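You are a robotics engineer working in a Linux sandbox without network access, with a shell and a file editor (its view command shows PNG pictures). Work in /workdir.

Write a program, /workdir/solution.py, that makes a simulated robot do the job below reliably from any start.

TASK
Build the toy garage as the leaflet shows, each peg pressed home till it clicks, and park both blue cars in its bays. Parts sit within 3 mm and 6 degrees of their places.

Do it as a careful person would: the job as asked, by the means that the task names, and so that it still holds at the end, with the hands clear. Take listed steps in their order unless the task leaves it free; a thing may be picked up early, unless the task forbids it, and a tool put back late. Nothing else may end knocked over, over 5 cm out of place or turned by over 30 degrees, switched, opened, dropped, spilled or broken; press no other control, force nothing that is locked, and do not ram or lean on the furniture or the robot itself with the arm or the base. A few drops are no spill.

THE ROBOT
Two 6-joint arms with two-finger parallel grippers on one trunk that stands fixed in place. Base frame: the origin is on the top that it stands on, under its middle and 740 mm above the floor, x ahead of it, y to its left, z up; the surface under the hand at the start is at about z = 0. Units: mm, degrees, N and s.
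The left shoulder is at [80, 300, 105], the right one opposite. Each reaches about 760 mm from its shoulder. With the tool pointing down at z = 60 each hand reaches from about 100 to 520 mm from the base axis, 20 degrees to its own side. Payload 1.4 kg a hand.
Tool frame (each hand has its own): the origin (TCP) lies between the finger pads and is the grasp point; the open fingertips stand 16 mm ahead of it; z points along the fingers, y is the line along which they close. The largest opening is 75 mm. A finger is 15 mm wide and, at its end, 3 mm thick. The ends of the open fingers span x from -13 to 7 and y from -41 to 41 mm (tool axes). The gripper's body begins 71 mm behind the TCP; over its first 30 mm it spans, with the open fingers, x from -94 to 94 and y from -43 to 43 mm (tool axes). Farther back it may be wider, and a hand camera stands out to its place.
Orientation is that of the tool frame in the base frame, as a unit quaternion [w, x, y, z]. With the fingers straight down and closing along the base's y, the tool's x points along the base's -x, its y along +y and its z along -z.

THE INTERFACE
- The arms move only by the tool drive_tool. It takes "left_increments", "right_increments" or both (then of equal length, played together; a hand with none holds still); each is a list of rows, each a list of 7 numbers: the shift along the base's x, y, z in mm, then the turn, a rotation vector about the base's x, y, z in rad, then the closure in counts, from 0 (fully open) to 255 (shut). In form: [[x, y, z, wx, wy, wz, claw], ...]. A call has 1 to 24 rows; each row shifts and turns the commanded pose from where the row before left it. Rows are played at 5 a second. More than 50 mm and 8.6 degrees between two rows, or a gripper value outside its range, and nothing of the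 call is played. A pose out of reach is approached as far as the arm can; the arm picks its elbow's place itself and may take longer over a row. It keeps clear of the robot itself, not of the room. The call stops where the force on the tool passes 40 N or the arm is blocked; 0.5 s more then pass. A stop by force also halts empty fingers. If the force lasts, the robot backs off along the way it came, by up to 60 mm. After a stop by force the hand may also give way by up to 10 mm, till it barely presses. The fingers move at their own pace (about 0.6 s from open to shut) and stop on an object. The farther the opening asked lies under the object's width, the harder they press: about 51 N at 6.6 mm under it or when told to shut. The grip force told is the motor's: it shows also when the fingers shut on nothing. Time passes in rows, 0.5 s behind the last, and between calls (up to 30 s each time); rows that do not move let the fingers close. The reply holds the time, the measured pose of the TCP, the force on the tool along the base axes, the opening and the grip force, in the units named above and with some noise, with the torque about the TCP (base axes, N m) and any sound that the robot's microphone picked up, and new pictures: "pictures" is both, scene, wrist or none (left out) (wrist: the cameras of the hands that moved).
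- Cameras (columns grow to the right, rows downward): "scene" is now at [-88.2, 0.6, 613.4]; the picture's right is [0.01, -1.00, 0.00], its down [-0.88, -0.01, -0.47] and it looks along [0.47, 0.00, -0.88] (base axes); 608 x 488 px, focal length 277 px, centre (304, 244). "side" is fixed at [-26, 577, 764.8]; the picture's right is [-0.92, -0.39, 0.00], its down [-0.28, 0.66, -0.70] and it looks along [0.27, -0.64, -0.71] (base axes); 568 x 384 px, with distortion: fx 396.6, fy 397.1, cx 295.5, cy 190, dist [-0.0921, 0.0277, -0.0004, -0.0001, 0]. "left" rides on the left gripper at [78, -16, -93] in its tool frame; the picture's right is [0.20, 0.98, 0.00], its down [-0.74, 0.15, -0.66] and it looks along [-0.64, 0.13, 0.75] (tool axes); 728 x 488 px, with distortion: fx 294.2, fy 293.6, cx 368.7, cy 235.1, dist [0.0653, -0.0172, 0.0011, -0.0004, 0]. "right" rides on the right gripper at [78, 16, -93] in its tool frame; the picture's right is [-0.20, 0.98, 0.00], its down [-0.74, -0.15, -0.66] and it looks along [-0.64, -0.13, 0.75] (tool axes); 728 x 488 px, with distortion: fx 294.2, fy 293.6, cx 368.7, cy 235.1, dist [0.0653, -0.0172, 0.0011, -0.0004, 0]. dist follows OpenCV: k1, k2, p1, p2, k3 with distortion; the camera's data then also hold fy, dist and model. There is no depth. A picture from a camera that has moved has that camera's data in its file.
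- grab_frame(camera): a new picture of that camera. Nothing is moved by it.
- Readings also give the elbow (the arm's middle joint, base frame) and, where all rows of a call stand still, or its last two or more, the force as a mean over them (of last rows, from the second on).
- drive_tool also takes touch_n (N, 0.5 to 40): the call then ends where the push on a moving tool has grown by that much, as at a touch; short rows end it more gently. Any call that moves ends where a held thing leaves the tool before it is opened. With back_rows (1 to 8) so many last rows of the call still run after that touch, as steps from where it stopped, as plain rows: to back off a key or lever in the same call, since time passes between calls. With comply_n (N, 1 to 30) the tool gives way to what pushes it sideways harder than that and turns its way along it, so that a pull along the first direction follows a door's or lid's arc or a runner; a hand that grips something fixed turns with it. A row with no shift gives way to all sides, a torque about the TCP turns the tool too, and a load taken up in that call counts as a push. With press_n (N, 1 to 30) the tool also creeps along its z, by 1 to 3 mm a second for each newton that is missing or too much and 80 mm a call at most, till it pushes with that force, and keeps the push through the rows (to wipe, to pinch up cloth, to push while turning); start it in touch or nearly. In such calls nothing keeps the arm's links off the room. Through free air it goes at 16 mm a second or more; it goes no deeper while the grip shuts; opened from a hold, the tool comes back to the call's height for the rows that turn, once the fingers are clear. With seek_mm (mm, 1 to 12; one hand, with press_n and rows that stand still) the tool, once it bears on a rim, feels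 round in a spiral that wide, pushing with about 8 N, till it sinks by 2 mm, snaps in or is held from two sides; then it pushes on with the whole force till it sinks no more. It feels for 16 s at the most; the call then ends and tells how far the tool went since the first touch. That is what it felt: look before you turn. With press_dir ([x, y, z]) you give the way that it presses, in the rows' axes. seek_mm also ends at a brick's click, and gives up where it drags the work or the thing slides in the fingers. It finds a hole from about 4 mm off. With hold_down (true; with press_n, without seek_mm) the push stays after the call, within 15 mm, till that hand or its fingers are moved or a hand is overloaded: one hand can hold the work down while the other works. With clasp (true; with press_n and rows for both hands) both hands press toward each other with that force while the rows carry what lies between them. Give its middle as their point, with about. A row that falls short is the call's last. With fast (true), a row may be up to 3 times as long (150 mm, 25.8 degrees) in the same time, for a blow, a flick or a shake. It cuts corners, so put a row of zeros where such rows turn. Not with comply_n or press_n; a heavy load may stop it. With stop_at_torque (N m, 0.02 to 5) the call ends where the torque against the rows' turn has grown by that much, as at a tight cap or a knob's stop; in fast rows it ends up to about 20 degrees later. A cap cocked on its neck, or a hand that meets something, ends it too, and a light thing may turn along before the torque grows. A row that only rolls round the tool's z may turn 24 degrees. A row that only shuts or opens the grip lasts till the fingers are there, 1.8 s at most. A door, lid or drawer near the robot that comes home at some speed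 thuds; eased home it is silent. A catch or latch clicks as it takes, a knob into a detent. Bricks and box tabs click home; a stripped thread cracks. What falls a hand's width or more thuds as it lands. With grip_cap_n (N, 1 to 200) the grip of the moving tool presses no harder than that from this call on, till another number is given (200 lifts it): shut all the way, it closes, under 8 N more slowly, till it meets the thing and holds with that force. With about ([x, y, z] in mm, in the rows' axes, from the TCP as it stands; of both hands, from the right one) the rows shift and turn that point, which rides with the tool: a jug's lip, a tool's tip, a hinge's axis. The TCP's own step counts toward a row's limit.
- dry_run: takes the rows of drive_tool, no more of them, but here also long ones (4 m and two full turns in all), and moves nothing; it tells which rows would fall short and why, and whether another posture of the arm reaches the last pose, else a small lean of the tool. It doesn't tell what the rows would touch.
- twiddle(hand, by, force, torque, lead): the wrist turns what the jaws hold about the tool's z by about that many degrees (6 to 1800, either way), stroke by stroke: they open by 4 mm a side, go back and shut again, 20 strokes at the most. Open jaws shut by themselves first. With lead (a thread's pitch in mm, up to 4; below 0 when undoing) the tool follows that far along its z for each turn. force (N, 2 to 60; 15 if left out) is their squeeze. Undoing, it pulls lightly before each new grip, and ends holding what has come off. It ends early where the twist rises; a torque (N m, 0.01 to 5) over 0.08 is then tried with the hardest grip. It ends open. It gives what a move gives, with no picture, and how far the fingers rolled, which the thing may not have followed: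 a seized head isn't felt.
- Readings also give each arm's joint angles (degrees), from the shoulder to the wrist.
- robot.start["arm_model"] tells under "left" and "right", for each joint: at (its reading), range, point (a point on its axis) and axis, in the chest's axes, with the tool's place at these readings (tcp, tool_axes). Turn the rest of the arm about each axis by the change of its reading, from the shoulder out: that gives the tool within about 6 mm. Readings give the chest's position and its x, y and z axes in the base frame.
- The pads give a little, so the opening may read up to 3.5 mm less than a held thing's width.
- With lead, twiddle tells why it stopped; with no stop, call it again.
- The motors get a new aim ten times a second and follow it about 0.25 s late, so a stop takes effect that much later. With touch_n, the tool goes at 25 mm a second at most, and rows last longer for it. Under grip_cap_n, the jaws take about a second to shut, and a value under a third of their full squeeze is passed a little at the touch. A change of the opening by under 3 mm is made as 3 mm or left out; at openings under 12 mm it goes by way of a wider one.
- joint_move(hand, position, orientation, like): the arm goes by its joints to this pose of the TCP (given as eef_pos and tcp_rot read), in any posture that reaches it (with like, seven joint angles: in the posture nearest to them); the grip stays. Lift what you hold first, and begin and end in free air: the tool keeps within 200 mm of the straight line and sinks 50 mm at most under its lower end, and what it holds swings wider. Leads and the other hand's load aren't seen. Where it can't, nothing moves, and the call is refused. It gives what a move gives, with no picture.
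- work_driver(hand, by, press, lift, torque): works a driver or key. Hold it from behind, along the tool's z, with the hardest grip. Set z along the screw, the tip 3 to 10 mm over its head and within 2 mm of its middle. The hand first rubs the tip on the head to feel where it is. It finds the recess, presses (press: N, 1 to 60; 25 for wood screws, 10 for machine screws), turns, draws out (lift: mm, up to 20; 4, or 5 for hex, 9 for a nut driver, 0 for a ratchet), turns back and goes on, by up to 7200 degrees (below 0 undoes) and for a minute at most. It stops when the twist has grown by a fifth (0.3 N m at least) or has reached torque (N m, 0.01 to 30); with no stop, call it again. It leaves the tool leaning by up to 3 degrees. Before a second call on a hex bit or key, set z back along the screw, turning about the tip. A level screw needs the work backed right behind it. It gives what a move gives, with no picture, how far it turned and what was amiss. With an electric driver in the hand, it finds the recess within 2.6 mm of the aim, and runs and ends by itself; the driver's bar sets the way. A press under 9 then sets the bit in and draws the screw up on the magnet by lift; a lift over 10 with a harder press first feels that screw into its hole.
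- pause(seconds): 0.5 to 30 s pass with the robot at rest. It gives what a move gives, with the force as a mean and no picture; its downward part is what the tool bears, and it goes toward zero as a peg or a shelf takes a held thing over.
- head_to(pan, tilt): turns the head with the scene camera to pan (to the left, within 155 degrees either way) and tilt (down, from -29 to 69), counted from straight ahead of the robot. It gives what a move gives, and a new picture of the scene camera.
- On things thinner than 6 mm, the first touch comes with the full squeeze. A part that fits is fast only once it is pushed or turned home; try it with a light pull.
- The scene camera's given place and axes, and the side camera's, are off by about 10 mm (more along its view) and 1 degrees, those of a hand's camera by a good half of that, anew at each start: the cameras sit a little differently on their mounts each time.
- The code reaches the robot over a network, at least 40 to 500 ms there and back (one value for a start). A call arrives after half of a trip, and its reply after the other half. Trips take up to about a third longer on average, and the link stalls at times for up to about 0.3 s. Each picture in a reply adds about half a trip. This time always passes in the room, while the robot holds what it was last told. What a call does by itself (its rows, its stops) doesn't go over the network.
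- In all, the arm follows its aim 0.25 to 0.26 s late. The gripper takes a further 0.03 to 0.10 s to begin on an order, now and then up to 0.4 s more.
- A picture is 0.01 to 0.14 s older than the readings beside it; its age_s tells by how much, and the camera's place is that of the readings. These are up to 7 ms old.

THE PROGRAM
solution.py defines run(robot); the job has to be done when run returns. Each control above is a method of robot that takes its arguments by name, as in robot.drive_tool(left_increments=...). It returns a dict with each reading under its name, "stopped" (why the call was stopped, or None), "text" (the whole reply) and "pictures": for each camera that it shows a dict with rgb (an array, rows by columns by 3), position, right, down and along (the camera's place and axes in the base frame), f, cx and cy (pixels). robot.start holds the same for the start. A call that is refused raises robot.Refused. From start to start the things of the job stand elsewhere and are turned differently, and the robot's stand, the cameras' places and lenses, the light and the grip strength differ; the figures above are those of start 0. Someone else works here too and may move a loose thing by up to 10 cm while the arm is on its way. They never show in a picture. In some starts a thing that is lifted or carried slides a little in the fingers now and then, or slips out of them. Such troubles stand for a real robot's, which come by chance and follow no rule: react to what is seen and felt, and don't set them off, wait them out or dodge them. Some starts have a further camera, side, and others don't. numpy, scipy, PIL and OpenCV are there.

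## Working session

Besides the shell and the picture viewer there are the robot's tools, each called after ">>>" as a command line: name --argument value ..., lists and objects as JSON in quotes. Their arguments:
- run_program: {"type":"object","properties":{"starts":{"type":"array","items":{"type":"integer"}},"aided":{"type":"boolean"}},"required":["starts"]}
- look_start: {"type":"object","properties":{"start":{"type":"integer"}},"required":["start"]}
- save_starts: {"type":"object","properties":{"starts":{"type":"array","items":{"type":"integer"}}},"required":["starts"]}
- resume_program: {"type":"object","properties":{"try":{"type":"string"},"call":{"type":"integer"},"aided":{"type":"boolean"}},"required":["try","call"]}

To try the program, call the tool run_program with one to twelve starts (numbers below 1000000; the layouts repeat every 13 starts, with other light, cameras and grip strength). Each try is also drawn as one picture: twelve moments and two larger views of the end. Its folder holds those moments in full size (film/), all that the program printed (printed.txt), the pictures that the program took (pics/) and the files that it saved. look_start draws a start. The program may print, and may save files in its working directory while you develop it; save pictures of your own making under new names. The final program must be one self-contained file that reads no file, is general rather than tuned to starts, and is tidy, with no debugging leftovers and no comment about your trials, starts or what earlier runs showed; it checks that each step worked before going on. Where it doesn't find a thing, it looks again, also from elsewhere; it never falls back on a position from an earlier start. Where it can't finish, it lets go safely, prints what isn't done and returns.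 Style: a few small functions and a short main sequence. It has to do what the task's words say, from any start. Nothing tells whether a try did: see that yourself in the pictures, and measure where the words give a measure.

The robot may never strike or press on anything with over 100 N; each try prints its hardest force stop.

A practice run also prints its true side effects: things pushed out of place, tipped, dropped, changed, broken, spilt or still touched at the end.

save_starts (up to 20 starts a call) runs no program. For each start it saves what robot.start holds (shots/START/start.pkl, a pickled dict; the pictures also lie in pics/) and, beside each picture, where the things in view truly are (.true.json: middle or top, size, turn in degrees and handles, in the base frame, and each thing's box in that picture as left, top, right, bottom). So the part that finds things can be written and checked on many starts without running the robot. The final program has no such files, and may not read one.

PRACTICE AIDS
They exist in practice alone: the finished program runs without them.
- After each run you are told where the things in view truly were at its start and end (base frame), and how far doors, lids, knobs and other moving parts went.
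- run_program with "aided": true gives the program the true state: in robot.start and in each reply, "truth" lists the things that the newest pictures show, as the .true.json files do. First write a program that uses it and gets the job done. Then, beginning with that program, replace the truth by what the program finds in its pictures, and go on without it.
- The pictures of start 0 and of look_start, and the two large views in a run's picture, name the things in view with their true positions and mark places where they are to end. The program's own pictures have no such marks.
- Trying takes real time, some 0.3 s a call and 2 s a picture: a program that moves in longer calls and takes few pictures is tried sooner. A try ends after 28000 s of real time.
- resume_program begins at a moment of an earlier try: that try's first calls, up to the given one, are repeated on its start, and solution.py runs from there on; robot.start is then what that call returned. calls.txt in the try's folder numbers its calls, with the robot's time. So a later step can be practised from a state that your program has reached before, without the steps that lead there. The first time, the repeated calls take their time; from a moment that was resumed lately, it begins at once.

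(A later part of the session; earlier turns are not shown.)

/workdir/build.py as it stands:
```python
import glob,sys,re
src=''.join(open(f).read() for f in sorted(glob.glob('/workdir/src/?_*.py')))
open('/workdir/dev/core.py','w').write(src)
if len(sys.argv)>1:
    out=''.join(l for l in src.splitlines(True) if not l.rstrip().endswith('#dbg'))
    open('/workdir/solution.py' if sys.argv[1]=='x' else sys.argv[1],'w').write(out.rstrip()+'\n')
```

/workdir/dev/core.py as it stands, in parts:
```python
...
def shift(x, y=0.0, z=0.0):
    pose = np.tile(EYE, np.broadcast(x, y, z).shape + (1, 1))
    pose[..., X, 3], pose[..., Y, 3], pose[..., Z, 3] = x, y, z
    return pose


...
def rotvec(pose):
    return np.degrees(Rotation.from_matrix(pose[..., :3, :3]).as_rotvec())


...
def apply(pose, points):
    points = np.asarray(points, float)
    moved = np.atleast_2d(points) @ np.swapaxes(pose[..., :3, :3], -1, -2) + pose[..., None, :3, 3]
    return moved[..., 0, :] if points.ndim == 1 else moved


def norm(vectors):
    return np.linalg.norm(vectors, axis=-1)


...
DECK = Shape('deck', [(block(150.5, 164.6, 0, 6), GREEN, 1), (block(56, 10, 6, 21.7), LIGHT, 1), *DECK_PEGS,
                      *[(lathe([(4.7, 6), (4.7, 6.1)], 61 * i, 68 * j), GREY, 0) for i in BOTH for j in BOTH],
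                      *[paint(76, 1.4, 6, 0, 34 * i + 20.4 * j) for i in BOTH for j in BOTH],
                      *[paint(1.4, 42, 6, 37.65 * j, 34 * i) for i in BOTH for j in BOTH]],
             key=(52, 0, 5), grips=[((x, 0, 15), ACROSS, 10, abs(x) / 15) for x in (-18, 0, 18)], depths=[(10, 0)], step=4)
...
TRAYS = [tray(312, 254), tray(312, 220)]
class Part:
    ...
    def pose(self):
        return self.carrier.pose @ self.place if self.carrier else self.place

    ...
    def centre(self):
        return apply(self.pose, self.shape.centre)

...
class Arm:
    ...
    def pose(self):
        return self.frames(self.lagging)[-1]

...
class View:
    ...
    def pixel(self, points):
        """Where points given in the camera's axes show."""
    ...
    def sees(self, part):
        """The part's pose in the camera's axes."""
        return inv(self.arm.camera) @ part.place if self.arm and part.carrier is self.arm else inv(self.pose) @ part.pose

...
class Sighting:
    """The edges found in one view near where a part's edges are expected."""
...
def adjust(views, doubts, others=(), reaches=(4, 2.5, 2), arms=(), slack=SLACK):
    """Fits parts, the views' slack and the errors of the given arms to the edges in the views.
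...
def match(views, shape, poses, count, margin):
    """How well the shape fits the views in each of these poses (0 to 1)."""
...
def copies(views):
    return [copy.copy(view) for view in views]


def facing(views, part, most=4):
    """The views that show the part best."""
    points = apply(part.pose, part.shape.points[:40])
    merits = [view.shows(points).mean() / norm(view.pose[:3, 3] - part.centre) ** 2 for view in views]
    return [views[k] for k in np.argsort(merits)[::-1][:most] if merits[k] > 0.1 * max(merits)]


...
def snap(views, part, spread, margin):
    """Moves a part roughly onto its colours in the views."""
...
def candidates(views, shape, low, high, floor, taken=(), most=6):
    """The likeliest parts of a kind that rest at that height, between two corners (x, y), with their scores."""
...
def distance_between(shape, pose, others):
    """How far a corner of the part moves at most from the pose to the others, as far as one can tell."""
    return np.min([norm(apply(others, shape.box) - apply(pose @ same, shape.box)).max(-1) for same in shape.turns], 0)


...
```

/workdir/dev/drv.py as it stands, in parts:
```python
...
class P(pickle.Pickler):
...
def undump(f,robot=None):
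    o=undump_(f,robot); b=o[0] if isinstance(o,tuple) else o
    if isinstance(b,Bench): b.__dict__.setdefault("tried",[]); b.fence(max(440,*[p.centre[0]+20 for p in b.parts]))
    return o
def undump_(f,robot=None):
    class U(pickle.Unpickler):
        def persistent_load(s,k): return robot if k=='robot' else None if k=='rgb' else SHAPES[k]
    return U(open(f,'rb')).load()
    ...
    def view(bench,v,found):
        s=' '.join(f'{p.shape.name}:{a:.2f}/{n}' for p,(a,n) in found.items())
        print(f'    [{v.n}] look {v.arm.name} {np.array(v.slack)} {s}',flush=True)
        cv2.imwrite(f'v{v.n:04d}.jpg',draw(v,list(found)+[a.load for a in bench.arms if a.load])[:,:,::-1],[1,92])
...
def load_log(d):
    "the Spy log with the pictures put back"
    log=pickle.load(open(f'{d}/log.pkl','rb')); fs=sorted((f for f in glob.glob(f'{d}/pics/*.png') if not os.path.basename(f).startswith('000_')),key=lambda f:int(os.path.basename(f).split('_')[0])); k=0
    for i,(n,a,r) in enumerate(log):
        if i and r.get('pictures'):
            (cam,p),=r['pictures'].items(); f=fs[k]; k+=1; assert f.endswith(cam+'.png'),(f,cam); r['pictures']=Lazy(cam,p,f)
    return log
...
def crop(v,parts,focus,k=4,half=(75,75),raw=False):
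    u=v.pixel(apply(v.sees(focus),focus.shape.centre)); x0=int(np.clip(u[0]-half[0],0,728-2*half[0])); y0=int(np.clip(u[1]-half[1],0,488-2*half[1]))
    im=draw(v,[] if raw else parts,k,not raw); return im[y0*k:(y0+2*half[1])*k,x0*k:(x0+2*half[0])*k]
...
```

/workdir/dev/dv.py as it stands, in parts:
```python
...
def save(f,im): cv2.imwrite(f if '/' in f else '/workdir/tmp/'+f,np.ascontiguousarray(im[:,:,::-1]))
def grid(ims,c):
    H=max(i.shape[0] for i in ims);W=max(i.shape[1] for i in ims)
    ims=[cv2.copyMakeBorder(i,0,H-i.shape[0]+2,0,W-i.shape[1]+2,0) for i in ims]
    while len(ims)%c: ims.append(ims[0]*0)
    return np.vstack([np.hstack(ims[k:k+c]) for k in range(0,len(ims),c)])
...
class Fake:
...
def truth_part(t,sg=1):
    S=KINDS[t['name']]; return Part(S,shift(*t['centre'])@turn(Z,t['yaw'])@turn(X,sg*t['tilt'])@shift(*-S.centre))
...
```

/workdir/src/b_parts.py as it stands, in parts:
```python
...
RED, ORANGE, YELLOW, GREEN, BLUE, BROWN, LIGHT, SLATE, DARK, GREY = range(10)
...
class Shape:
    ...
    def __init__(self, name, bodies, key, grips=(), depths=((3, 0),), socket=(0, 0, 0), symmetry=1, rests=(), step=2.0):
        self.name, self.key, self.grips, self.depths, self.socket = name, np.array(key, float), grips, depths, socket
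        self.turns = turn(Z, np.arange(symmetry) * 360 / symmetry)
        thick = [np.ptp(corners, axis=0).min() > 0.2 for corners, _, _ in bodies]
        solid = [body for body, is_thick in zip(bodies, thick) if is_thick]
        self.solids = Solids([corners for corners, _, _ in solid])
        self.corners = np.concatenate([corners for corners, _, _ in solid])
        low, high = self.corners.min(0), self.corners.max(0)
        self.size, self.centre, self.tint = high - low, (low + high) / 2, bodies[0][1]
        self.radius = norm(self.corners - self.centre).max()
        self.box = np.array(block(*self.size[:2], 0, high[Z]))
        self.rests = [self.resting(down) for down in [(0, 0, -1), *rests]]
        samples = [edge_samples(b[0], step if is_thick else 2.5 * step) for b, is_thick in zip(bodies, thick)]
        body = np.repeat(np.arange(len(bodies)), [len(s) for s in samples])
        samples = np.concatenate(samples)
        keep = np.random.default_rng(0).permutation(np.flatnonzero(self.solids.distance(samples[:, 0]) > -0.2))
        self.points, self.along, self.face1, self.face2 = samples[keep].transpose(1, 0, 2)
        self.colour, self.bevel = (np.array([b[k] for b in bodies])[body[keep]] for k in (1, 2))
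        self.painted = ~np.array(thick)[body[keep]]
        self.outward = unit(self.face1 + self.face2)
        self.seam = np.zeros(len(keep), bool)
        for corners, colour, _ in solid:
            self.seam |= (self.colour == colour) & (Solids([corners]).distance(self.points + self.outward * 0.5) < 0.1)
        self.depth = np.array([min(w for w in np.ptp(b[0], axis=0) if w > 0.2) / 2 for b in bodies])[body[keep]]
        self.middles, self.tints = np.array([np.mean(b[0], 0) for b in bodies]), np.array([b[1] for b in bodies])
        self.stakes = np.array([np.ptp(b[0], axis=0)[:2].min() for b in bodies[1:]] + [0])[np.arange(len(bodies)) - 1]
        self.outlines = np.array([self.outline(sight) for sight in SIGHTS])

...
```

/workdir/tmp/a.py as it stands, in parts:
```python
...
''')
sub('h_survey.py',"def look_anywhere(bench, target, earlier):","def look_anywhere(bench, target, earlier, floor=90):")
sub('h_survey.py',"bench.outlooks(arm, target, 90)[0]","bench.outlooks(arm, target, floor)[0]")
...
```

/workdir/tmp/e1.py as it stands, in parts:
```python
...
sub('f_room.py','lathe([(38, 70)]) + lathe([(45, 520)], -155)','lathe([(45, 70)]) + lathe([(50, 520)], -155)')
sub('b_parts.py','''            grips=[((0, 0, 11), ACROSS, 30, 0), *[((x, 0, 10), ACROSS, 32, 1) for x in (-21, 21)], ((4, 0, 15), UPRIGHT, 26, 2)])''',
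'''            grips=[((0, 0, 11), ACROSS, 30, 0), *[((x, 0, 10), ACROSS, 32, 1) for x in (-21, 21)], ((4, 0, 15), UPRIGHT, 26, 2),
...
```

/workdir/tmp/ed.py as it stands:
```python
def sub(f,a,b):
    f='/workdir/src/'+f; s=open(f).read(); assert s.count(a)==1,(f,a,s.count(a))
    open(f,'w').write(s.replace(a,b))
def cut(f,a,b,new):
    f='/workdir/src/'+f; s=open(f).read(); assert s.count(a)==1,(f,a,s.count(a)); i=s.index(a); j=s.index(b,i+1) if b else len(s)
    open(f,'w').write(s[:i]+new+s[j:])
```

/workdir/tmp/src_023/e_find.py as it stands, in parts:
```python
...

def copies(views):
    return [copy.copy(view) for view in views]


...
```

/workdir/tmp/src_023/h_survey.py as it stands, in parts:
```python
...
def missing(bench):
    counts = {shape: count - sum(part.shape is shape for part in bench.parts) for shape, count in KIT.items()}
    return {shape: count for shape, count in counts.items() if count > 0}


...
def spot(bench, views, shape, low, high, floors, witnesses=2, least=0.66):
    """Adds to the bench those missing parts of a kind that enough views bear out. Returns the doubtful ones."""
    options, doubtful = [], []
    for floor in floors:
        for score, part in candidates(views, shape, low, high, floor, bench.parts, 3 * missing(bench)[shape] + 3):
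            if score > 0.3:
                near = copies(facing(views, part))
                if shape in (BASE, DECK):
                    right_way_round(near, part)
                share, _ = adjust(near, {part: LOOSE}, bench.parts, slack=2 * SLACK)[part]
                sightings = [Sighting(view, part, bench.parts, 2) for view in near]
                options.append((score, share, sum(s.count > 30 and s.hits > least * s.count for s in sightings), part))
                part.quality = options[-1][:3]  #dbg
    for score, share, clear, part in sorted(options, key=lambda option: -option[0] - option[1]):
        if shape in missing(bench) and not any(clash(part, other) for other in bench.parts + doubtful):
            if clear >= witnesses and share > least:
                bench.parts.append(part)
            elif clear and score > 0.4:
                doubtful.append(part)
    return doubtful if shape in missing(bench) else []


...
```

```bash
cd /workdir/dev && sed -n 1,272p ../src/d_view.py; cat dv.py | head -70
```

```text
# ---------------------------------------------------------------- pictures

# The outline of a finger as the hand's camera sees it: up its outer front edge, down its inner back edge.
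FINGER = np.array([(6.7, 23.3, -50), (6.8, 17.3, -36), (6.75, 10.2, -19), (6.7, 7.6, -12.8), (6.5, 6.9, -8.4),
                   (6.5, 5.4, 0), (6.7, 2.75, 13.8), (6.2, 2.05, 15.5), (5.8, 0, 14.8), (-4.4, 0, 14.7),
                   (-16.7, 0, 1.25), (-24.8, 0.55, -7.8), (-40.9, 1.65, -25.7), (-55.3, 2.65, -41.6)])


def band(value, a, b, c, d):
    return np.clip(np.minimum((value - a) / (b - a), (d - value) / (d - c)), 0, 1)


def colour_maps(rgb):
    """How well each pixel goes with each of the kit's colours (0 to 255), whatever the light."""
    some = rgb[::4, ::4].reshape(-1, 3).astype(np.float32)
    pale = some[(some.min(1) > 0.7 * some.max(1)) & (some.max(1) > 120)]
    white = np.percentile(pale, 70, axis=0) if len(pale) > 300 else np.full(3, 200)
    smooth = cv2.GaussianBlur(rgb, (0, 0), 0.8).astype(np.float32) / white.astype(np.float32)
    hue, strength, value = cv2.split(cv2.cvtColor(smooth, cv2.COLOR_RGB2HSV))
    hue = np.where(hue > 320, hue - 360, hue)
    lit = band(value, 0.12, 0.22, 8, 9)
    maps = [band(hue, -30, -15, 11, 18) * band(strength, 0.3, 0.5, 2, 3) * lit,
            band(hue, 11, 17, 44, 52) * band(np.maximum(strength, 1.35 * strength * value), 0.52, 0.62, 8, 9) * lit,
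            band(hue, 33, 39, 62, 75) * band(strength, 0.42, 0.56, 2, 3) * lit,
            band(hue, 105, 122, 147, 158) * band(strength, 0.2, 0.35, 2, 3) * lit,
            band(hue, 185, 198, 235, 255) * band(strength, 0.28, 0.45, 2, 3) * lit,
            band(hue, 12, 20, 42, 50) * band(strength, 0.17, 0.27, 0.62, 0.72) * lit,
            band(value, 0.5, 0.78, 8, 9) * band(strength, -2, -1, 0.22, 0.33),
            band(value, 0.25, 0.38, 0.68, 0.88) * band(strength, -2, -1, 0.22, 0.32),
            band(value, -2, -1, 0.35, 0.6) * band(strength * value, -2, -1, 0.12, 0.2), 0 * hue]
    return np.stack([(255 * m).astype(np.uint8) for m in maps])


class View:
    """A picture with the place it was taken from.

    slack: the twist by which the tool was off its reckoned pose; free: how far each pixel sees past the robot.
    """

    def __init__(self, picture, arm=None, balls=None):
        self.rgb, self.arm = picture['rgb'], arm
        self.focal = np.array([picture['f'], picture.get('fy', picture['f'])], np.float32)
        self.middle = np.array([picture['cx'], picture['cy']], np.float32)
        self.distortion = np.array(picture.get('dist', np.zeros(5)), np.float32)
        self.colours = colour_maps(self.rgb)
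        self.free = np.pad(np.full(np.subtract(self.rgb.shape[:2], 10), 2000, np.uint16), 5)
        if arm:
            self.q, self.gap, self.balls = arm.lagging, arm.gap, balls
            self.place()
            self.mask_robot()
        else:
            self.pose = shift(*picture['position'])
            self.pose[:3, :3] = np.c_[picture['right'], picture['down'], picture['along']]

    def place(self, slack=(0, 0, 0, 0, 0, 0)):
        self.slack, self.tool = slack, self.arm.frames(self.q)[-1] @ twist(slack)
        self.pose = self.tool @ self.arm.camera

    def pixel(self, points):
        """Where points given in the camera's axes show."""
        depth = np.maximum(points[..., Z], 1)
        x, y = points[..., X] / depth, points[..., Y] / depth
        k1, k2, p1, p2, _ = self.distortion
        r = np.minimum(x * x + y * y, 3)
        gain = 1 + r * (k1 + r * k2) + 2 * (p1 * y + p2 * x)
        return np.stack([x * gain + p2 * r, y * gain + p1 * r], -1) * self.focal + self.middle

    def index(self, points):
        """Row and column for points in the camera's axes; what is out of view lands on the border."""
        pixels = self.pixel(points) + 0.5
        return (np.clip(pixels[..., 1], 0, self.free.shape[0] - 1).astype(np.int32),
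                np.clip(pixels[..., 0], 0, self.free.shape[1] - 1).astype(np.int32))

    def shows(self, points):
        points = apply(inv(self.pose), points)
        return self.free[self.index(points)] > abs(points[..., Z])

    def covers(self, points):
        """Whether points on the table are shown from steeply enough to tell what is there."""
        return self.shows(points) & (norm(points - self.pose[:3, 3]) < 1.75 * self.pose[Z, 3])

    def blank(self, points, value=0):
        """Marks the convex outline of points on the hand in the map of the free area."""
        pixels = self.pixel(apply(inv(self.arm.camera), points))
        outline = cv2.convexHull(np.clip(pixels, -3000, 3000).round().astype(np.int32))
        cv2.fillConvexPoly(self.free, outline, value)
        cv2.polylines(self.free, [outline], True, value, 5)

    def mask_robot(self):
        camera, middles = self.arm.camera, apply(inv(self.pose), self.balls[:, :3])
        self.free[:] = 2000
        for k in np.argsort(-middles[:, Z]):
            if middles[k, Z] > max(self.balls[k, 3] + 10, 0.5 * norm(middles[k])):
                cv2.circle(self.free, np.int32(self.pixel(middles[k])), int(
                    (self.balls[k, 3] + 2.5) * self.focal[0] * norm(middles[k]) / middles[k, Z] ** 2), int(middles[k, Z]), -1)
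        root = np.array([(6.7, 3, -70), (6.7, 25, -70), (-65, 3, -55)])
        for side in (self.arm.side, -self.arm.side):
            for points in (FINGER[3:12], np.r_[FINGER[:4], FINGER[11:], [(6.7, 0.5, -8)], root]):
                self.blank((points + [0, self.gap / 2, 0]) * [1, side, 1], 1)
            rows, columns = np.nonzero(self.free == 1)
            rays = (np.c_[columns, rows] - self.middle) / self.focal
            rays = np.c_[rays / (1 + self.distortion[0] * norm(rays)[:, None] ** 2), np.ones(len(rays))] @ camera[:3, :3].T
            to_front = (camera[X, 3] - 8) / np.maximum(-rays[:, X], 0.2)
            to_pad = (self.gap / 2 + 1.5 - side * camera[Y, 3]) / np.maximum(side * rays[:, Y], 0.01)
            self.free[rows, columns] = np.clip(np.maximum(to_front, to_pad * (side * camera[Y, 3] < self.gap / 2 - 3)), 2, 160)
        self.blank(block(100, 190, -75, -58, -42))
        cv2.rectangle(self.free, (0, 0), np.subtract(self.free.shape[::-1], 1), 0, 9)

    def sees(self, part):
        """The part's pose in the camera's axes."""
        return inv(self.arm.camera) @ part.place if self.arm and part.carrier is self.arm else inv(self.pose) @ part.pose

    def profiles(self, image, pixels, normals, steps):
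        spots = (pixels[:, None] + normals[:, None] * steps[:, None]).astype(np.float32)
        return cv2.remap(image, spots[..., 0], spots[..., 1], cv2.INTER_LINEAR).astype(np.float32)

    def edges(self, pixels, normals, colours, reach):
        """How far along its normal the edge lies for each sample, and how clear it is (0 to 1)."""
        steps, sideways = np.arange(-reach - 1.5, reach + 1.6, 0.5), normals @ [[0, -1], [1, 0]]
        shades = sum(self.profiles(self.rgb, pixels + k * sideways, normals, steps) for k in (-1, 0, 1)) / 3
        slope = norm(shades[:, 3:] - shades[:, :-3])
        fading = np.zeros_like(slope)
        for colour in np.unique(colours):
            own = self.profiles(self.colours[colour], pixels[colours == colour], normals[colours == colour], steps)
            fading[colours == colour] = (own[:, :-3] - own[:, 3:]) / 255
        steps, before, here, after = steps[1:-4] + 0.75, slope[:, :-2], slope[:, 1:-1], slope[:, 2:]
        merit = np.sqrt(here) * np.clip(1 + 4 * fading[:, 1:-1], 0, 2) * np.exp(-(steps / reach) ** 2)
        merit *= (here > before) & (here >= after) & (here > 7)
        best = np.arange(len(pixels)), merit.argmax(1)
        fine = 0.25 * (before - after)[best] / np.minimum((before - 2 * here + after)[best], -1e-3)
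        return steps[best[1]] + np.clip(fine, -0.5, 0.5), np.minimum(1, here[best] / 45) * (merit[best] > 0)


def visible_edges(view, part, others=()):
    """The part's edge samples that the view shows: points and directions in the camera's axes, pointing so
    that the part lies on their left; their colours; and how far to trust them (1 on a plain outline)."""
    shape, pose = part.shape, view.sees(part)
    eye = inv(pose)[:3, 3]
    sight = unit(eye - shape.points)
    facing1, facing2 = (shape.face1 * sight).sum(1), (shape.face2 * sight).sum(1)
    fold, outline = (shape.face1 * shape.face2).sum(1), facing1 * facing2 < 0
    across = unit(np.cross(shape.along, sight))
    flip = np.sign((across * shape.outward).sum(1))[:, None]
    bulge = np.where(outline[:, None], across * flip, shape.outward)
    points = apply(pose, shape.points + shape.bevel[:, None] * (bulge - (shape.face1 + shape.face2) / (1 + fold[:, None])))
    crease = (np.minimum(facing1, facing2) > 0.15) & (fold < 0.8) & ~shape.painted
    k = np.flatnonzero((outline | crease) & ~shape.seam & (view.free[view.index(points)] > abs(points[:, Z])))
    k = k[~shape.solids.hides(shape.points[k], eye)]
    for other in others:
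        local = inv(view.sees(other))
        ray = unit(apply(pose, shape.centre))
        near = norm(np.cross(apply(view.sees(other), other.shape.centre), ray)) < other.shape.radius + shape.radius
        if other is not part and near and len(k):
            k = k[~other.shape.solids.hides(apply(local, points[k]), local[:3, 3])]
    grazing = (np.maximum(facing1, facing2) < 0.22) & (fold < 0.8)
    trust = np.where(outline, np.where(grazing, 0.1, 1), 0.4)
    return points[k], (shape.along * flip)[k] @ pose[:3, :3].T, np.where(outline, shape.colour, GREY)[k], trust[k]


class Sighting:
    """The edges found in one view near where a part's edges are expected."""

    def __init__(self, view, part, others, reach):
        self.view, self.part, self.count, self.closeness = view, part, 0, np.zeros(2)
        points, along, colours, trust = visible_edges(view, part, others)
        if len(points) >= 8:
            pixels = view.pixel(points)
            self.normals = unit(view.pixel(points + 0.1 * along) - pixels) @ [[0, 1], [-1, 0]]
            offsets, clear = view.edges(pixels, self.normals, colours, reach)
            self.points, self.found = apply(inv(view.sees(part)), points), pixels + self.normals * offsets[:, None]
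            self.weights = clear * trust * min(1, 60 / len(points)) / 0.3 ** 2
            stakes = np.where(colours == GREY, 0.5, 1) * norm(np.cross(along, unit(points)))
            self.closeness = np.array([stakes @ ((clear > 0) / (1 + (offsets / 1.5) ** 2)), stakes.sum()])
            self.count, self.hits = (trust == 1).sum(), ((trust == 1) & (clear > 0) & (abs(offsets) < 1)).sum()

    def equations(self, tolerance):
        """Misses in pixels, their weights, and their change with a motion of the part about the world's origin."""
        view = self.view
        points = apply(view.sees(self.part), self.points)
        misses = ((view.pixel(points) - self.found) * self.normals).sum(1)
        slopes = np.stack([((view.pixel(points + 0.01 * e) - self.found) * self.normals).sum(1) - misses
                           for e in np.eye(3)], 1) / 0.01 @ view.pose[:3, :3].T
        weights = self.weights / (1 + (misses / tolerance) ** 2) ** 1.5
        return misses, weights, np.c_[slopes, np.cross(apply(view.pose, points), slopes)]


SLACK = np.array([0.6, 0.6, 0.6, 0.15, 0.15, 0.15])
FIXED = np.full(6, 0.05)
ARM_ERRORS = np.array([12, 12, 12, 1, 1, 0.01, 1.5, 1.5, 2, 4, 3, 4, 0.2, 0.2, 0.3, 0.15, 0.15, 0.15])


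def adjust(views, doubts, others=(), reaches=(4, 2.5, 2), arms=(), slack=SLACK):
    """Fits parts, the views' slack and the errors of the given arms to the edges in the views.

    doubts gives each part's spread as a twist about its middle, in its carrier's axes.
    Returns for each part the share of its outline that was found, and the number of samples looked for.
    """
    blocks = {**{view: slack for view in views}, **doubts, **{arm: ARM_ERRORS for arm in arms}}
    ends = np.cumsum([len(spread) for spread in blocks.values()])
    slot = {thing: np.arange(end - len(blocks[thing]), end) for thing, end in zip(blocks, ends)}
    prior = np.concatenate(list(blocks.values())).astype(float) ** -2
    state = np.concatenate([v.slack for v in views] + [np.zeros(6 * len(doubts))] + [arm.errors for arm in arms])
    before = {part: part.place for part in doubts}
    pivot = {part: shift(*apply(before[part], part.shape.centre)) for part in doubts}

    def motions(view, part):
        links = {}
        for moved in (thing for thing in (part, part.carrier) if thing in doubts):
            frame = view.tool if moved.carrier is view.arm else moved.pose @ inv(moved.place)
            links[moved] = adjoint(frame @ pivot[moved] @ shift(*state[slot[moved]][:3]))
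        if part.carrier is not view.arm:
            links[view] = -adjoint(view.tool)
            if view.arm in arms:
                joints = [adjoint(f)[:, 3 + axis] for f, axis in zip(view.arm.frames(view.q), JOINT_AXES)]
                links[view.arm] = np.c_[-adjoint(view.arm.foot), -np.array(joints).T, links[view]]
        return np.concatenate([slot[thing] for thing in links]), np.hstack(list(links.values()))

    for reach in reaches:
        sightings = [s for s in (Sighting(v, p, others, reach) for v in views for p in doubts) if s.count]
        for tolerance in (reach / 2, reach / 3, max(reach / 5, 0.5)):
            matrix, pull = np.diag(prior), prior * state
            for sighting in sightings:
                misses, weights, slopes = sighting.equations(tolerance)
                k, links = motions(sighting.view, sighting.part)
                matrix[np.ix_(k, k)] += links.T @ (slopes.T * weights @ slopes) @ links
                pull[k] += links.T @ (slopes.T * weights @ misses)
            state = state - np.linalg.solve(matrix, pull)
            for arm in arms:
                arm.errors = state[slot[arm]]
            for view in views:
                view.place(state[slot[view]])
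            for part in doubts:
                part.place = pivot[part] @ twist(state[slot[part]]) @ inv(pivot[part]) @ before[part]
    tally = {part: np.sum([(s.hits, s.count) for s in sightings if s.part is part] + [(0, 0)], 0) for part in doubts}
    return {part: (hits / max(count, 1), count) for part, (hits, count) in tally.items()}


def find_camera(arm, views):
    """Finds how the camera sits on its mount, from the outline of the open fingers."""
    along = np.concatenate([k + (np.arange(n) + 0.5) / n for k, n in enumerate([8, 8, 3, 3, 4, 5, 3, 3, 2, 4, 4, 6, 5])])
    sides = np.repeat(BOTH, len(along))[:, None]
    points, ahead = ((np.tile(np.stack([np.interp(t, range(len(FINGER)), c) for c in FINGER.T], 1), (2, 1))
                      + [0, views[0].gap / 2, 0]) * np.c_[sides ** 2, sides, sides ** 2] for t in (along, along + 0.01))
    lens, nominal, spread = views[0], arm.mount, np.array([8, 8, 8, 0.5, 0.5, 0.5])

    def project(six, what=points):
        return lens.pixel(apply(inv(nominal @ twist(six)), what))

    normals = unit(project(np.zeros(6), ahead) - project(np.zeros(6))) @ [[0, 1], [-1, 0]] * sides
    tries = np.mgrid[-14:15:2, -14:15:2, -24:25:3, :1, :1, :1].reshape(6, -1).T
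    shade = np.clip(np.mean([view.rgb.max(2) for view in views], 0), 70, 130).astype(np.float32)
    spots = project(tries).astype(np.float32)
    outside, inside = (cv2.remap(shade, spots + np.float32(k * normals), None, cv2.INTER_LINEAR) for k in (4, -4))
    six = tries[(outside - inside).mean(1).argmax()].astype(float)
    for reach in (8, 6, 4, 3, 2, 2):
        pixels = project(six)
        offsets, clear = np.hstack([view.edges(pixels, normals, np.full(len(pixels), DARK), reach) for view in views])
        slopes = np.tile(np.stack([((project(six + 0.01 * e) - pixels) * normals).sum(1) / 0.01 for e in np.eye(6)], 1),
                         (len(views), 1))
        change = np.zeros(6)
        for tolerance in (reach / 2, reach / 3, reach / 5):
            weighted = slopes.T * clear / (1 + ((slopes @ change - offsets) / tolerance) ** 2) ** 1.5
            change = np.linalg.solve(weighted @ slopes + np.diag(spread ** -2.0), weighted @ offsets - six / spread ** 2)
        six += change
    if ((abs(offsets) < 1) & (clear > 0)).mean() < 0.5:
        raise Trouble(f'the {arm.name} camera does not show its fingers')
    arm.mount = nominal @ twist(six)
    for view in views:
        view.place()
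        view.mask_robot()


import os; os.environ['OMP_NUM_THREADS']='1'; os.environ['OPENBLAS_NUM_THREADS']='1'
import pickle, time, json, sys
from core import *
import core
cv2.setNumThreads(1)
np.set_printoptions(precision=2, suppress=True, linewidth=190)
def save(f,im): cv2.imwrite(f if '/' in f else '/workdir/tmp/'+f,np.ascontiguousarray(im[:,:,::-1]))
def grid(ims,c):
    H=max(i.shape[0] for i in ims);W=max(i.shape[1] for i in ims)
    ims=[cv2.copyMakeBorder(i,0,H-i.shape[0]+2,0,W-i.shape[1]+2,0) for i in ims]
    while len(ims)%c: ims.append(ims[0]*0)
    return np.vstack([np.hstack(ims[k:k+c]) for k in range(0,len(ims),c)])
def draw(v,parts,k=1,mask=True):
    im=v.rgb.copy()
    if mask: m=v.free<110; im[m]=im[m]//2+np.array([40,0,40],np.uint8)
    im=cv2.resize(im,None,fx=k,fy=k,interpolation=cv2.INTER_CUBIC)
    for p in parts:
        pts,al,col,out=visible_edges(v,p,parts)
        for u,o in zip(v.pixel(pts),out): cv2.circle(im,tuple(np.round((u+.5)*k-.5).astype(int)),int(k>1.5),(0,255,255) if o==1 else (255,0,255) if o>.2 else (255,255,0),-1)
    return im
class Fake:
    def __init__(s,r): s.start=r
KINDS={'garage base':BASE,'parking deck':DECK,'mini coupe':CAR,'fuel pump':PUMP,'pillar':PILLAR,'garage ramp':RAMP,'lamp post':LAMP,'parking sign':SIGN,'railing':RAIL}
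def truth_part(t,sg=1):
    S=KINDS[t['name']]; return Part(S,shift(*t['centre'])@turn(Z,t['yaw'])@turn(X,sg*t['tilt'])@shift(*-S.centre))
def six(M): return np.r_[M[:3,3],rotvec(M)]
class Spy:
    """Wraps the robot; logs each call."""
    def __init__(s,robot,keep=True):
        s.r=robot; s.start=robot.start; s.Refused=robot.Refused; s.log=[('start',{},robot.start)]; s.keep=keep; s.n=0; s.truth=robot.start.get('truth'); s.last=robot.start
    def __getattr__(s,name):
        f=getattr(s.r,name)
        def g(**k):
            r=f(**k); s.n+=1
            if name=='dry_run': s.log.append((name,{},dict(text=r['text'],pictures={}))); return r
            s.last=r
            if r.get('truth'): s.truth=r['truth']
            s.log.append((name,k,r if s.keep else dict(r,pictures={c:dict(p,rgb=None) for c,p in r['pictures'].items()}))); return r
        return g
class Replay:
    def __init__(s,log): s.log=log; s.k=0; s.start=log[0][2]
    def __getattr__(s,name):
        def g(**k):
            s.k+=1; assert s.log[s.k][0]==name,(s.k,name,s.log[s.k][0]); return s.log[s.k][2]
        return g
import glob
def truth_of(s): return json.load(open(glob.glob(f'/workdir/shots/{s%13}/pics/*scene*true.json')[0]))['things']
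def rebuild(log):
    bench=Bench(Fake(log[0][2])); views=[]
    for name,k,r in log[1:]:
        if name=='drive_tool':
            for a in bench.arms:
                if a.name+'_increments' in k: a.take(r)
        if k.get('pictures'):
            a=bench.arms['right_increments' in k]; views.append(bench.view(a,a.picture))
        if name=='grab_frame':
            a=bench.arms[k['camera']=='right']; views.append(bench.view(a,r['pictures'][a.name]))
    return bench,views
def compare(parts,T,show=True):
    "rigidly aligned (planar) errors against truth"
    pr=[]
    for p in parts:
        c=[t for t in T if KINDS[t['name']] is p.shape]; t=min(c,key=lambda t:norm(p.centre-t['centre'])); pr.append((p,t))
    A=np.array([p.centre for p,t in pr]); B=np.array([t['centre'] for p,t in pr]); ok=norm(A-B)<35
    a,b=A[ok,:2]-A[ok,:2].mean(0),B[ok,:2]-B[ok,:2].mean(0); ang=np.degrees(np.arctan2((a[:,0]*b[:,1]-a[:,1]*b[:,0]).sum(),(a*b).sum()))
    M=shift(*B[ok,:2].mean(0))@turn(Z,ang)@shift(*-A[ok,:2].mean(0))
    out=[]
    for p,t in pr:
        e=apply(M,p.centre)-t['centre']; d=min(distance_between(p.shape,M@p.pose,truth_part(t,sg).pose[None])[0] for sg in (1,-1))
        out.append((p,e,d))
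```

```bash
cd /workdir/dev && cat >> drv.py <<'E'
def survey_views(d,first=0,last=None):
    "the calibrated bench of the first checkpoint and the views taken before it"
    d='/workdir/runs/'+d; cp=sorted(glob.glob(d+'/cp*.pkl'))[0]; last=last or int(cp[-8:-4]); bench=undump(cp); log=load_log(d); views=[]
    keep=[(a.lagging,a.gap) for a in bench.arms]
    for f in sorted(glob.glob(d+'/s0*.pkl')):
        n=int(f[-8:-4])
        if first<=n<=last:
            b,name,_,_=undump_(f,Fake(None))
            for a,o in zip(bench.arms,b.arms): a.lagging,a.gap=o.lagging,o.gap
            arm=bench.arms[name=='right']; v=bench.view(arm,log[n][2]['pictures'][name]); v.n=n; views.append(v)
    for a,k in zip(bench.arms,keep): a.lagging,a.gap=k
    return bench,views,log
E
cat > y5.py <<'E'
from drv import *
core.dbg=lambda *a:None
bench,views,log=survey_views(sys.argv[1])
old=[p for p in bench.parts if p.shape is RAMP][0]; bench.parts.remove(old)
T=[t for t in log[0][2]['truth'] if t['name']=='garage ramp']; print(T)
low, high = np.array([-60, bench.middle - 520]), np.array([520, bench.middle + 480])
others=[p for p in bench.parts if p.shape in (BASE,DECK)]
C=candidates(views,RAMP,low,high,2,others,6)
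tp=truth_part(T[0]); tp.place=shift(-3,0,0)@tp.place; near=facing(views,tp); snap(near,tp,[5,5,3,0,0,5],5); C.append((match(near,RAMP,tp.pose[None],160,1.2)[0],tp))
for s,p in C:
    near=copies(facing(views,p)); pre=p.centre
    share,_=adjust(near,{p:LOOSE},bench.parts,slack=2*SLACK)[p]; ss=[Sighting(v,p,bench.parts,2) for v in near]
    print(round(s,2),pre.round(),p.centre.round(),rotvec(p.pose).round(),round(p.lowest,1),round(share,2),[(v.n,x.hits,x.count) for v,x in zip(near,ss)],np.round(sum(x.closeness for x in ss)),round(match(near,RAMP,p.pose[None],160,1.2)[0],2))
ims=[crop(v,[old],old,2,(150,120)) for v in facing(views,old)]+[crop(v,[tp],old,2,(150,120)) for v in facing(views,old)]
save('m.png',grid(ims,len(ims)//2))
E
python y5.py 024_start31
```

```text
[{'name': 'garage ramp', 'centre': [228.0, 510.0, 45.0], 'size': [121.0, 48.0, 82.0], 'yaw': -85.0, 'tilt': 0, 'foot_top_z': [4.0, 86.0]}]
0.58 [229. 489.  66.] [228. 490.  64.] [ 71. -67.  74.] 1.8 0.55 [(31, np.int64(108), np.int64(178)), (28, np.int64(77), np.int64(104)), (22, np.int64(76), np.int64(170)), (34, np.int64(6), np.int64(36))] [285. 592.] 0.58
0.56 [226. 514.  39.] [227. 516.  38.] [ -3.  -1. -84.] -5.6 0.8 [(31, np.int64(114), np.int64(114)), (28, np.int64(80), np.int64(80)), (22, np.int64(100), np.int64(138)), (34, np.int64(8), np.int64(44))] [335. 429.] 0.62
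0.54 [225. 489.  64.] [226. 489.  65.] [ 73. -66.  75.] 3.2 0.42 [(31, np.int64(87), np.int64(178)), (28, np.int64(56), np.int64(104)), (22, np.int64(73), np.int64(179)), (34, np.int64(6), np.int64(34))] [273. 603.] 0.56
0.52 [227. 526.  -2.] [225. 525.  -2.] [-117.  107.   33.] -8.1 0.83 [(31, np.int64(123), np.int64(137)), (28, np.int64(138), np.int64(152)), (22, np.int64(144), np.int64(176)), (34, np.int64(59), np.int64(101))] [491. 644.] 0.51
0.42 [227. 488.  55.] [227. 489.  55.] [ 78. -62.  77.] -5.5 0.44 [(31, np.int64(41), np.int64(109)), (28, np.int64(42), np.int64(85)), (22, np.int64(94), np.int64(166)), (34, np.int64(9), np.int64(59))] [227. 481.] 0.39
0.38 [241. 537.  27.] [242. 536.  26.] [66. 73. 72.] 0.3 0.43 [(31, np.int64(87), np.int64(129)), (28, np.int64(21), np.int64(124)), (34, np.int64(54), np.int64(109)), (22, np.int64(90), np.int64(248))] [250. 742.] 0.33
0.54 [226. 514.  41.] [227. 517.  39.] [ -3.  -0. -84.] -4.4 0.81 [(31, np.int64(128), np.int64(128)), (28, np.int64(80), np.int64(80)), (22, np.int64(107), np.int64(152)), (34, np.int64(20), np.int64(52))] [375. 490.] 0.55
```

View /workdir/tmp/m.png

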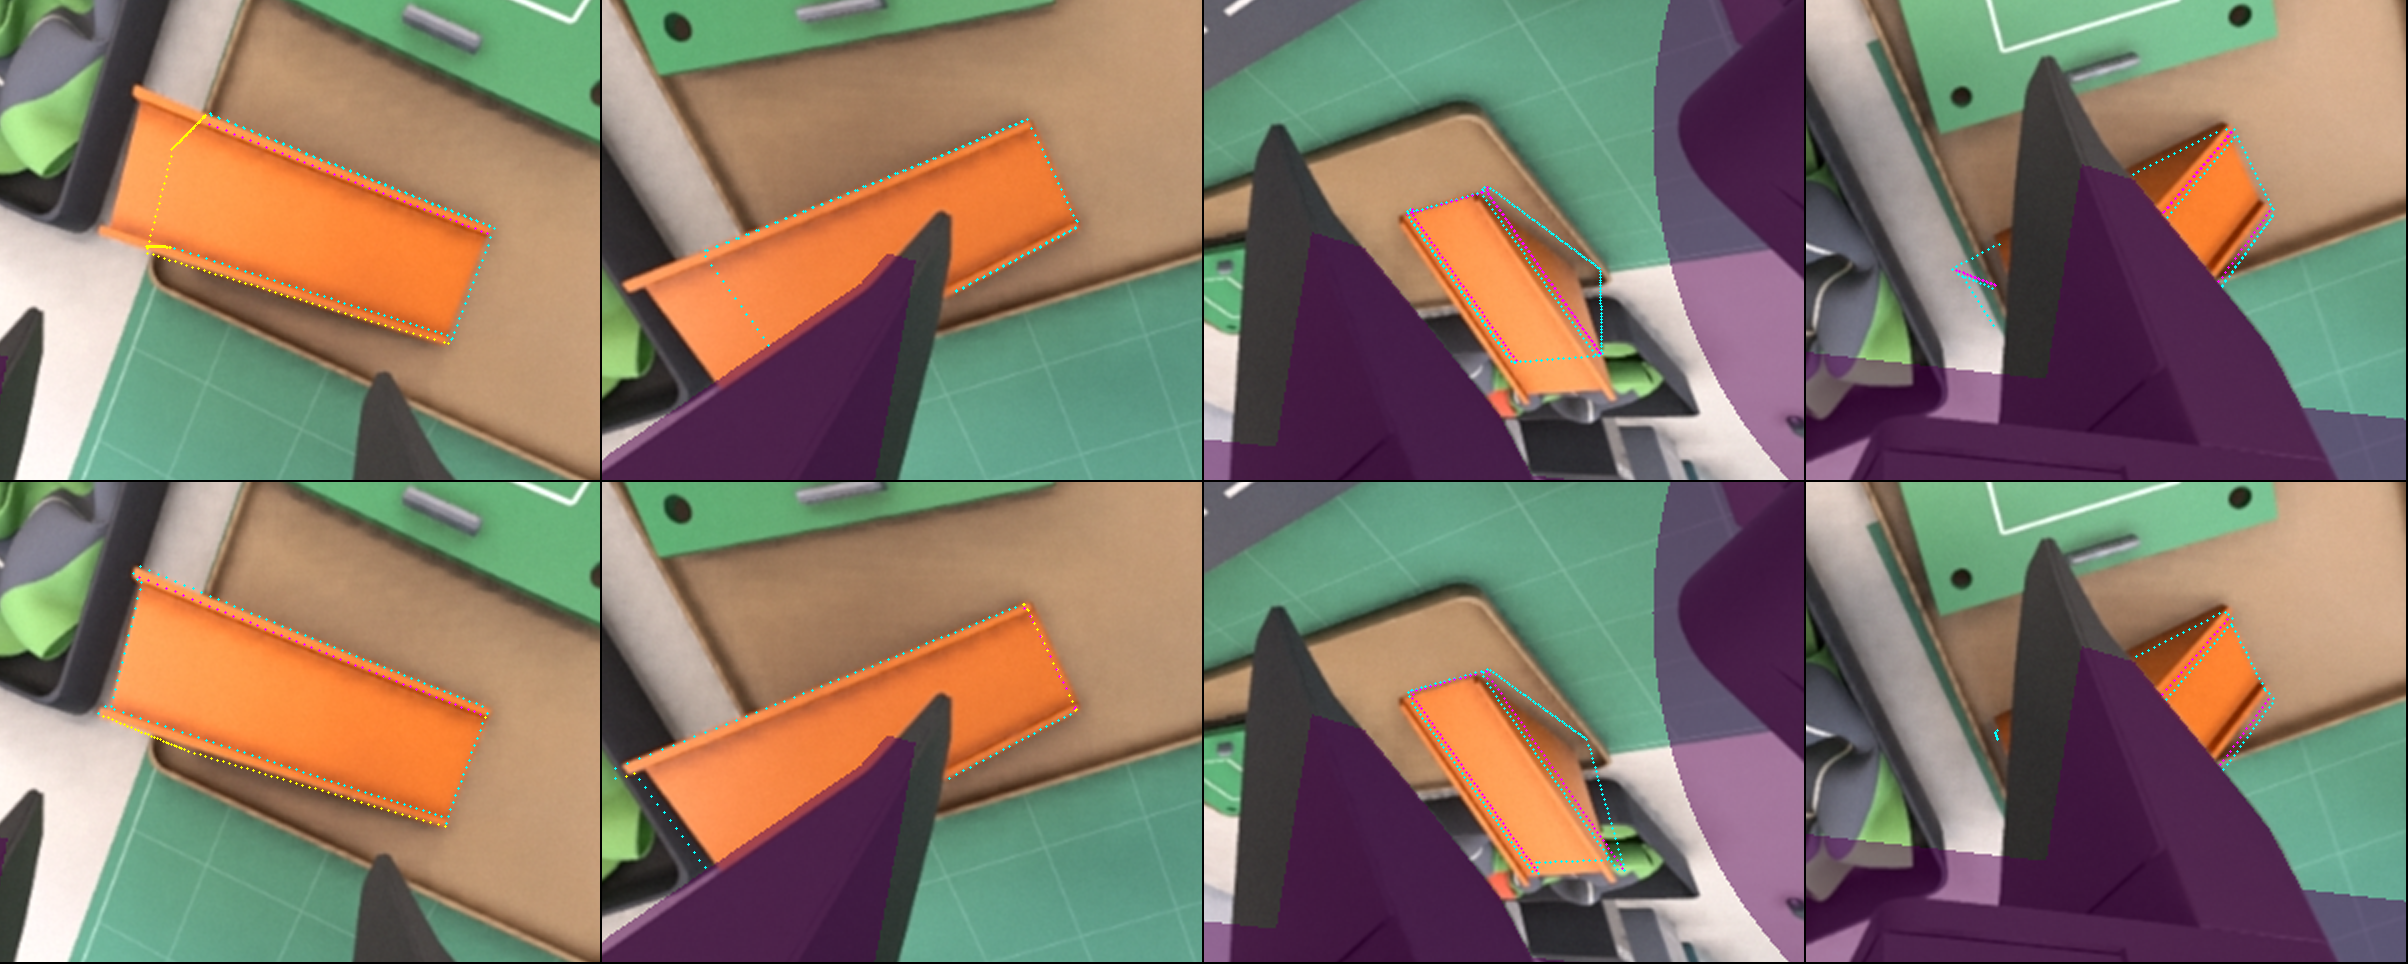

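```bash
cd /workdir/tmp && cat > e3.py <<'E'
from ed import *
sub('b_parts.py','''        self.radius = norm(''','''        self.tinted = [np.array(corners) for corners, colour, _ in solid if colour == self.tint]
        self.radius = norm(''')
sub('e_find.py','''def copies(views):''','''def coverage(views, part):
    """How well the part's main colour fills its silhouette without spilling over it (0 to 1)."""
    both, either = 0, 1
    for view in views:
        pose, inside = view.sees(part), np.zeros(view.free.shape, np.uint8)
        for corners in part.shape.tinted:
            pixels = np.clip(view.pixel(apply(pose, corners)), -3000, 3000)
            cv2.fillConvexPoly(inside, cv2.convexHull(np.int32(pixels.round())), 1)
        depth = apply(pose, part.shape.centre)[Z]
        near = cv2.distanceTransform(1 - inside, cv2.DIST_L2, 3) * depth < 0.3 * part.shape.radius * view.focal[0]
        near &= view.free > depth
        tint, inside = view.colours[part.shape.tint][near] / 255, inside[near]
        both, either = both + tint @ inside, either + np.maximum(tint, inside).sum()
    return both / either


def copies(views):''')
E
python e3.py && cd .. && python build.py && cd dev && sed -i 's/round(match(near,RAMP,p.pose\[None\],160,1.2)\[0\],2))/round(match(near,RAMP,p.pose[None],160,1.2)[0],2),round(coverage(near,p),2))/; s/,\[(v.n,x.hits,x.count) for v,x in zip(near,ss)\]//' y5.py && cat >> y5.py <<'E'
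V=facing(views,old); save('m.png',grid([cv2.resize(np.dstack([v.colours[ORANGE]]*3),None,fx=.5,fy=.5) for v in V]+[cv2.resize(v.rgb,None,fx=.5,fy=.5) for v in V],len(V)))
E
python y5.py 024_start31
```

```text
[{'name': 'garage ramp', 'centre': [228.0, 510.0, 45.0], 'size': [121.0, 48.0, 82.0], 'yaw': -85.0, 'tilt': 0, 'foot_top_z': [4.0, 86.0]}]
0.58 [229. 489.  66.] [228. 490.  64.] [ 71. -67.  74.] 1.8 0.55 [285. 592.] 0.58 0.71
0.56 [226. 514.  39.] [227. 516.  38.] [ -3.  -1. -84.] -5.6 0.8 [335. 429.] 0.62 0.93
0.54 [225. 489.  64.] [226. 489.  65.] [ 73. -66.  75.] 3.2 0.42 [273. 603.] 0.56 0.69
0.52 [227. 526.  -2.] [225. 525.  -2.] [-117.  107.   33.] -8.1 0.83 [491. 644.] 0.51 0.8
0.42 [227. 488.  55.] [227. 489.  55.] [ 78. -62.  77.] -5.5 0.44 [227. 481.] 0.39 0.69
0.38 [241. 537.  27.] [242. 536.  26.] [66. 73. 72.] 0.3 0.43 [250. 742.] 0.33 0.53
0.54 [226. 514.  41.] [227. 517.  39.] [ -3.  -0. -84.] -4.4 0.81 [375. 490.] 0.55 0.92
```

View /workdir/tmp/m.png

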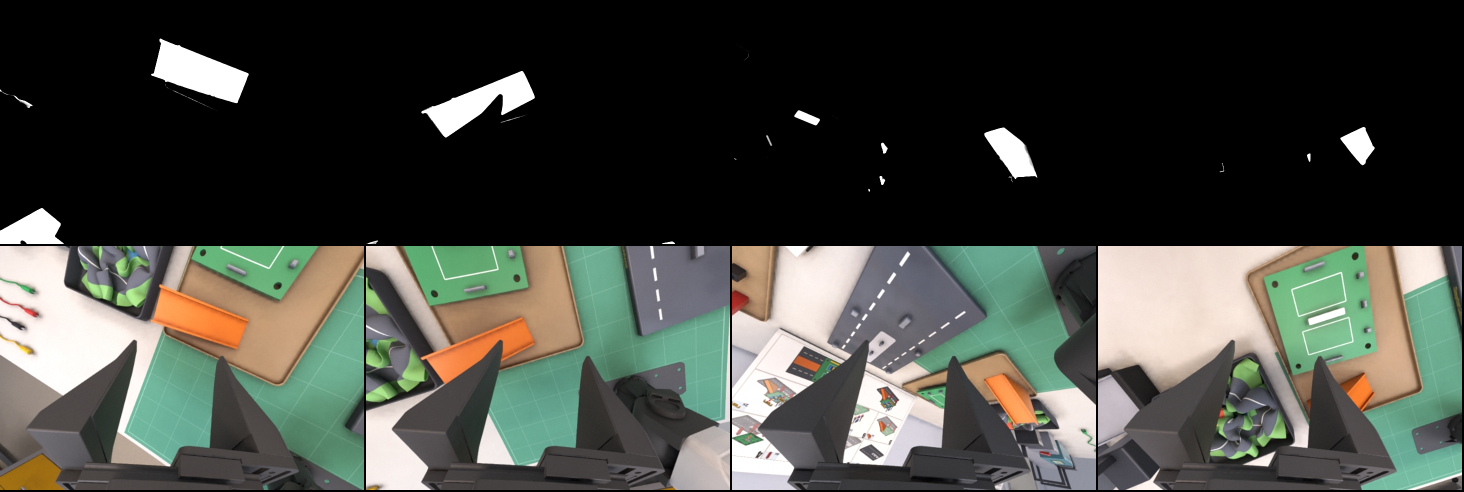

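```bash
cd /workdir/tmp && cat > e4.py <<'E'
from ed import *
sub('h_survey.py','3 * missing(bench)[shape] + 3)','2 * missing(bench)[shape] + 7)')
sub('h_survey.py','''                options.append((score, share, sum(s.count > 30 and s.hits > least * s.count for s in sightings), part))
                part.quality = options[-1][:3]  #dbg
    for score, share, clear, part in sorted(options, key=lambda option: -option[0] - option[1]):
''','''                clear = sum(s.count > 30 and s.hits > least * s.count for s in sightings)
                options.append((score + share + 2 * coverage(near, part), score, share, clear, part))
                part.quality = (*options[-1][:4], coverage(near, part))  #dbg
    for _, score, share, clear, part in sorted(options, key=first, reverse=True):
''')
E
python e4.py && cd .. && python build.py && cd dev && cat > y6.py <<'E'
from drv import *
core.dbg=lambda *a:None
for d in sys.argv[1:]:
    bench,views,log=survey_views(d); old=[p for p in bench.parts if p.shape not in TRAYS]; bench.parts=[bench.base]
    low, high = np.array([-60, bench.middle - 520]), np.array([520, bench.middle + 480]); t=time.time()
    for shape in missing(bench): spot(bench, views, shape, low, high, [14 if shape is DECK else 2])
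    out=[]
    for p in bench.parts[1:]:
        e=min(distance_between(p.shape,p.pose,o.pose[None])[0] for o in old if o.shape is p.shape)
        out.append(f'{p.shape.name[:3]}{p.quality[4]*100:.0f}'+(f'(!{e:.0f})' if e>4 else ''))
    print(d,' '.join(out),[s.name for s in missing(bench)],round(time.time()-t),flush=True)
E
(python y6.py $(cd ../runs; ls -d 023*) > ../tmp/o1.txt 2>&1 &) ; python y6.py $(cd ../runs; ls -d 024*); sleep 5; cat ../tmp/o1.txt
```

```text
024_start26 dec85 ram98 pil86 pil85 pil90 pil78 car60 car58 sig53 rai76 rai74 pum87 pum70 lam72 lam70 [] 16
024_start28 dec86 ram97 pil84 pil81 pil82 pil82 car58 car55 sig59 rai73 rai57 pum66 pum66 lam63 lam65 [] 15
024_start29 dec81 ram97 pil84 pil87 pil83 pil85 car61 car57 sig69 rai82 rai81 pum83 pum66 lam66 lam62 [] 16
024_start31 dec83 ram94(!159) pil88 pil85 pil84 pil80 car54(!4) car57 sig56 rai91 rai79 pum66 pum61 lam69 lam62 [] 16
024_start32 dec84 ram95 pil90 pil92 pil88 pil84 car60 car55 sig62 rai89 rai79 pum85 pum62 lam66 lam62 [] 16
024_start33 dec83 ram98 pil92(!4) pil89(!4) pil90 pil89(!5) car56 car56 sig55 rai87 rai86 pum60 pum56 lam73 lam66 [] 17
024_start34 dec84 ram96 pil89 pil87 pil88 pil81 car64 car58 sig57 rai74 rai64 pum63 pum62 lam71 lam68 [] 15
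024_start36 dec82 ram96 pil88 pil84 pil85 pil80 car62 car56 sig57 rai88 rai87 pum64 pum46 lam70 lam67 [] 17
024_start37 dec83 ram87 pil85 pil79 pil70 car56 car58 sig59 rai76 rai64 pum69 pum54 lam64 lam62 ['pillar'] 16
024_start38 dec84 ram98 pil93 pil92 pil87 pil80 car64 car46 sig55 rai92 rai84 pum63 pum54 lam73 lam60 [] 17
023_start14 dec84 ram97 pil87 pil86 pil82 pil81 car60 car58 sig63 rai87 rai87 pum71 pum56 lam72 lam68 [] 16
023_start15 dec83 ram96 pil87 pil87(!4) pil85 pil86 car57 car55 sig63 rai79 rai51 pum64 pum45 lam67 lam59 [] 17
023_start16 dec85 ram97 pil92 pil90 pil84 pil77 car60 car57 sig56 rai86 rai74 pum79 pum88 lam67 lam70 [] 16
023_start17 dec85 ram97 pil90 pil91 pil83 pil79 car58 car58 rai78 rai71 pum59 pum53 lam64 lam56 ['sign'] 22
023_start18 dec86 ram97 pil90 pil88 pil88 pil90 car57 car54 sig60 rai89 rai77 pum70 pum44 lam72 lam61 [] 15
023_start19 dec85 ram97 pil83 pil81 pil87 pil78 car55 car55 sig56 rai56 rai59 pum85 pum56 lam71 lam66 [] 16
023_start21 dec84 ram97 pil90 pil87 pil85 pil78 car59 car55 sig61 rai73 rai69 pum65 pum58 lam65 lam63 [] 14
023_start22 dec87 ram96 pil92 pil92 pil90 pil89 car62 car58 sig53 rai79 rai82 pum80 pum67 lam78 lam74 [] 15
023_start24 dec83 ram97 pil90 pil90 pil90 pil85 car70 car55 sig63 rai87 rai59 pum67 pum64 lam77 lam76 [] 17
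023_start25 dec82 ram98 pil86 pil74 pil81(!4) pil81 car61 car55 sig60 rai90 rai76 pum72 pum31 lam69 lam64 [] 15
```

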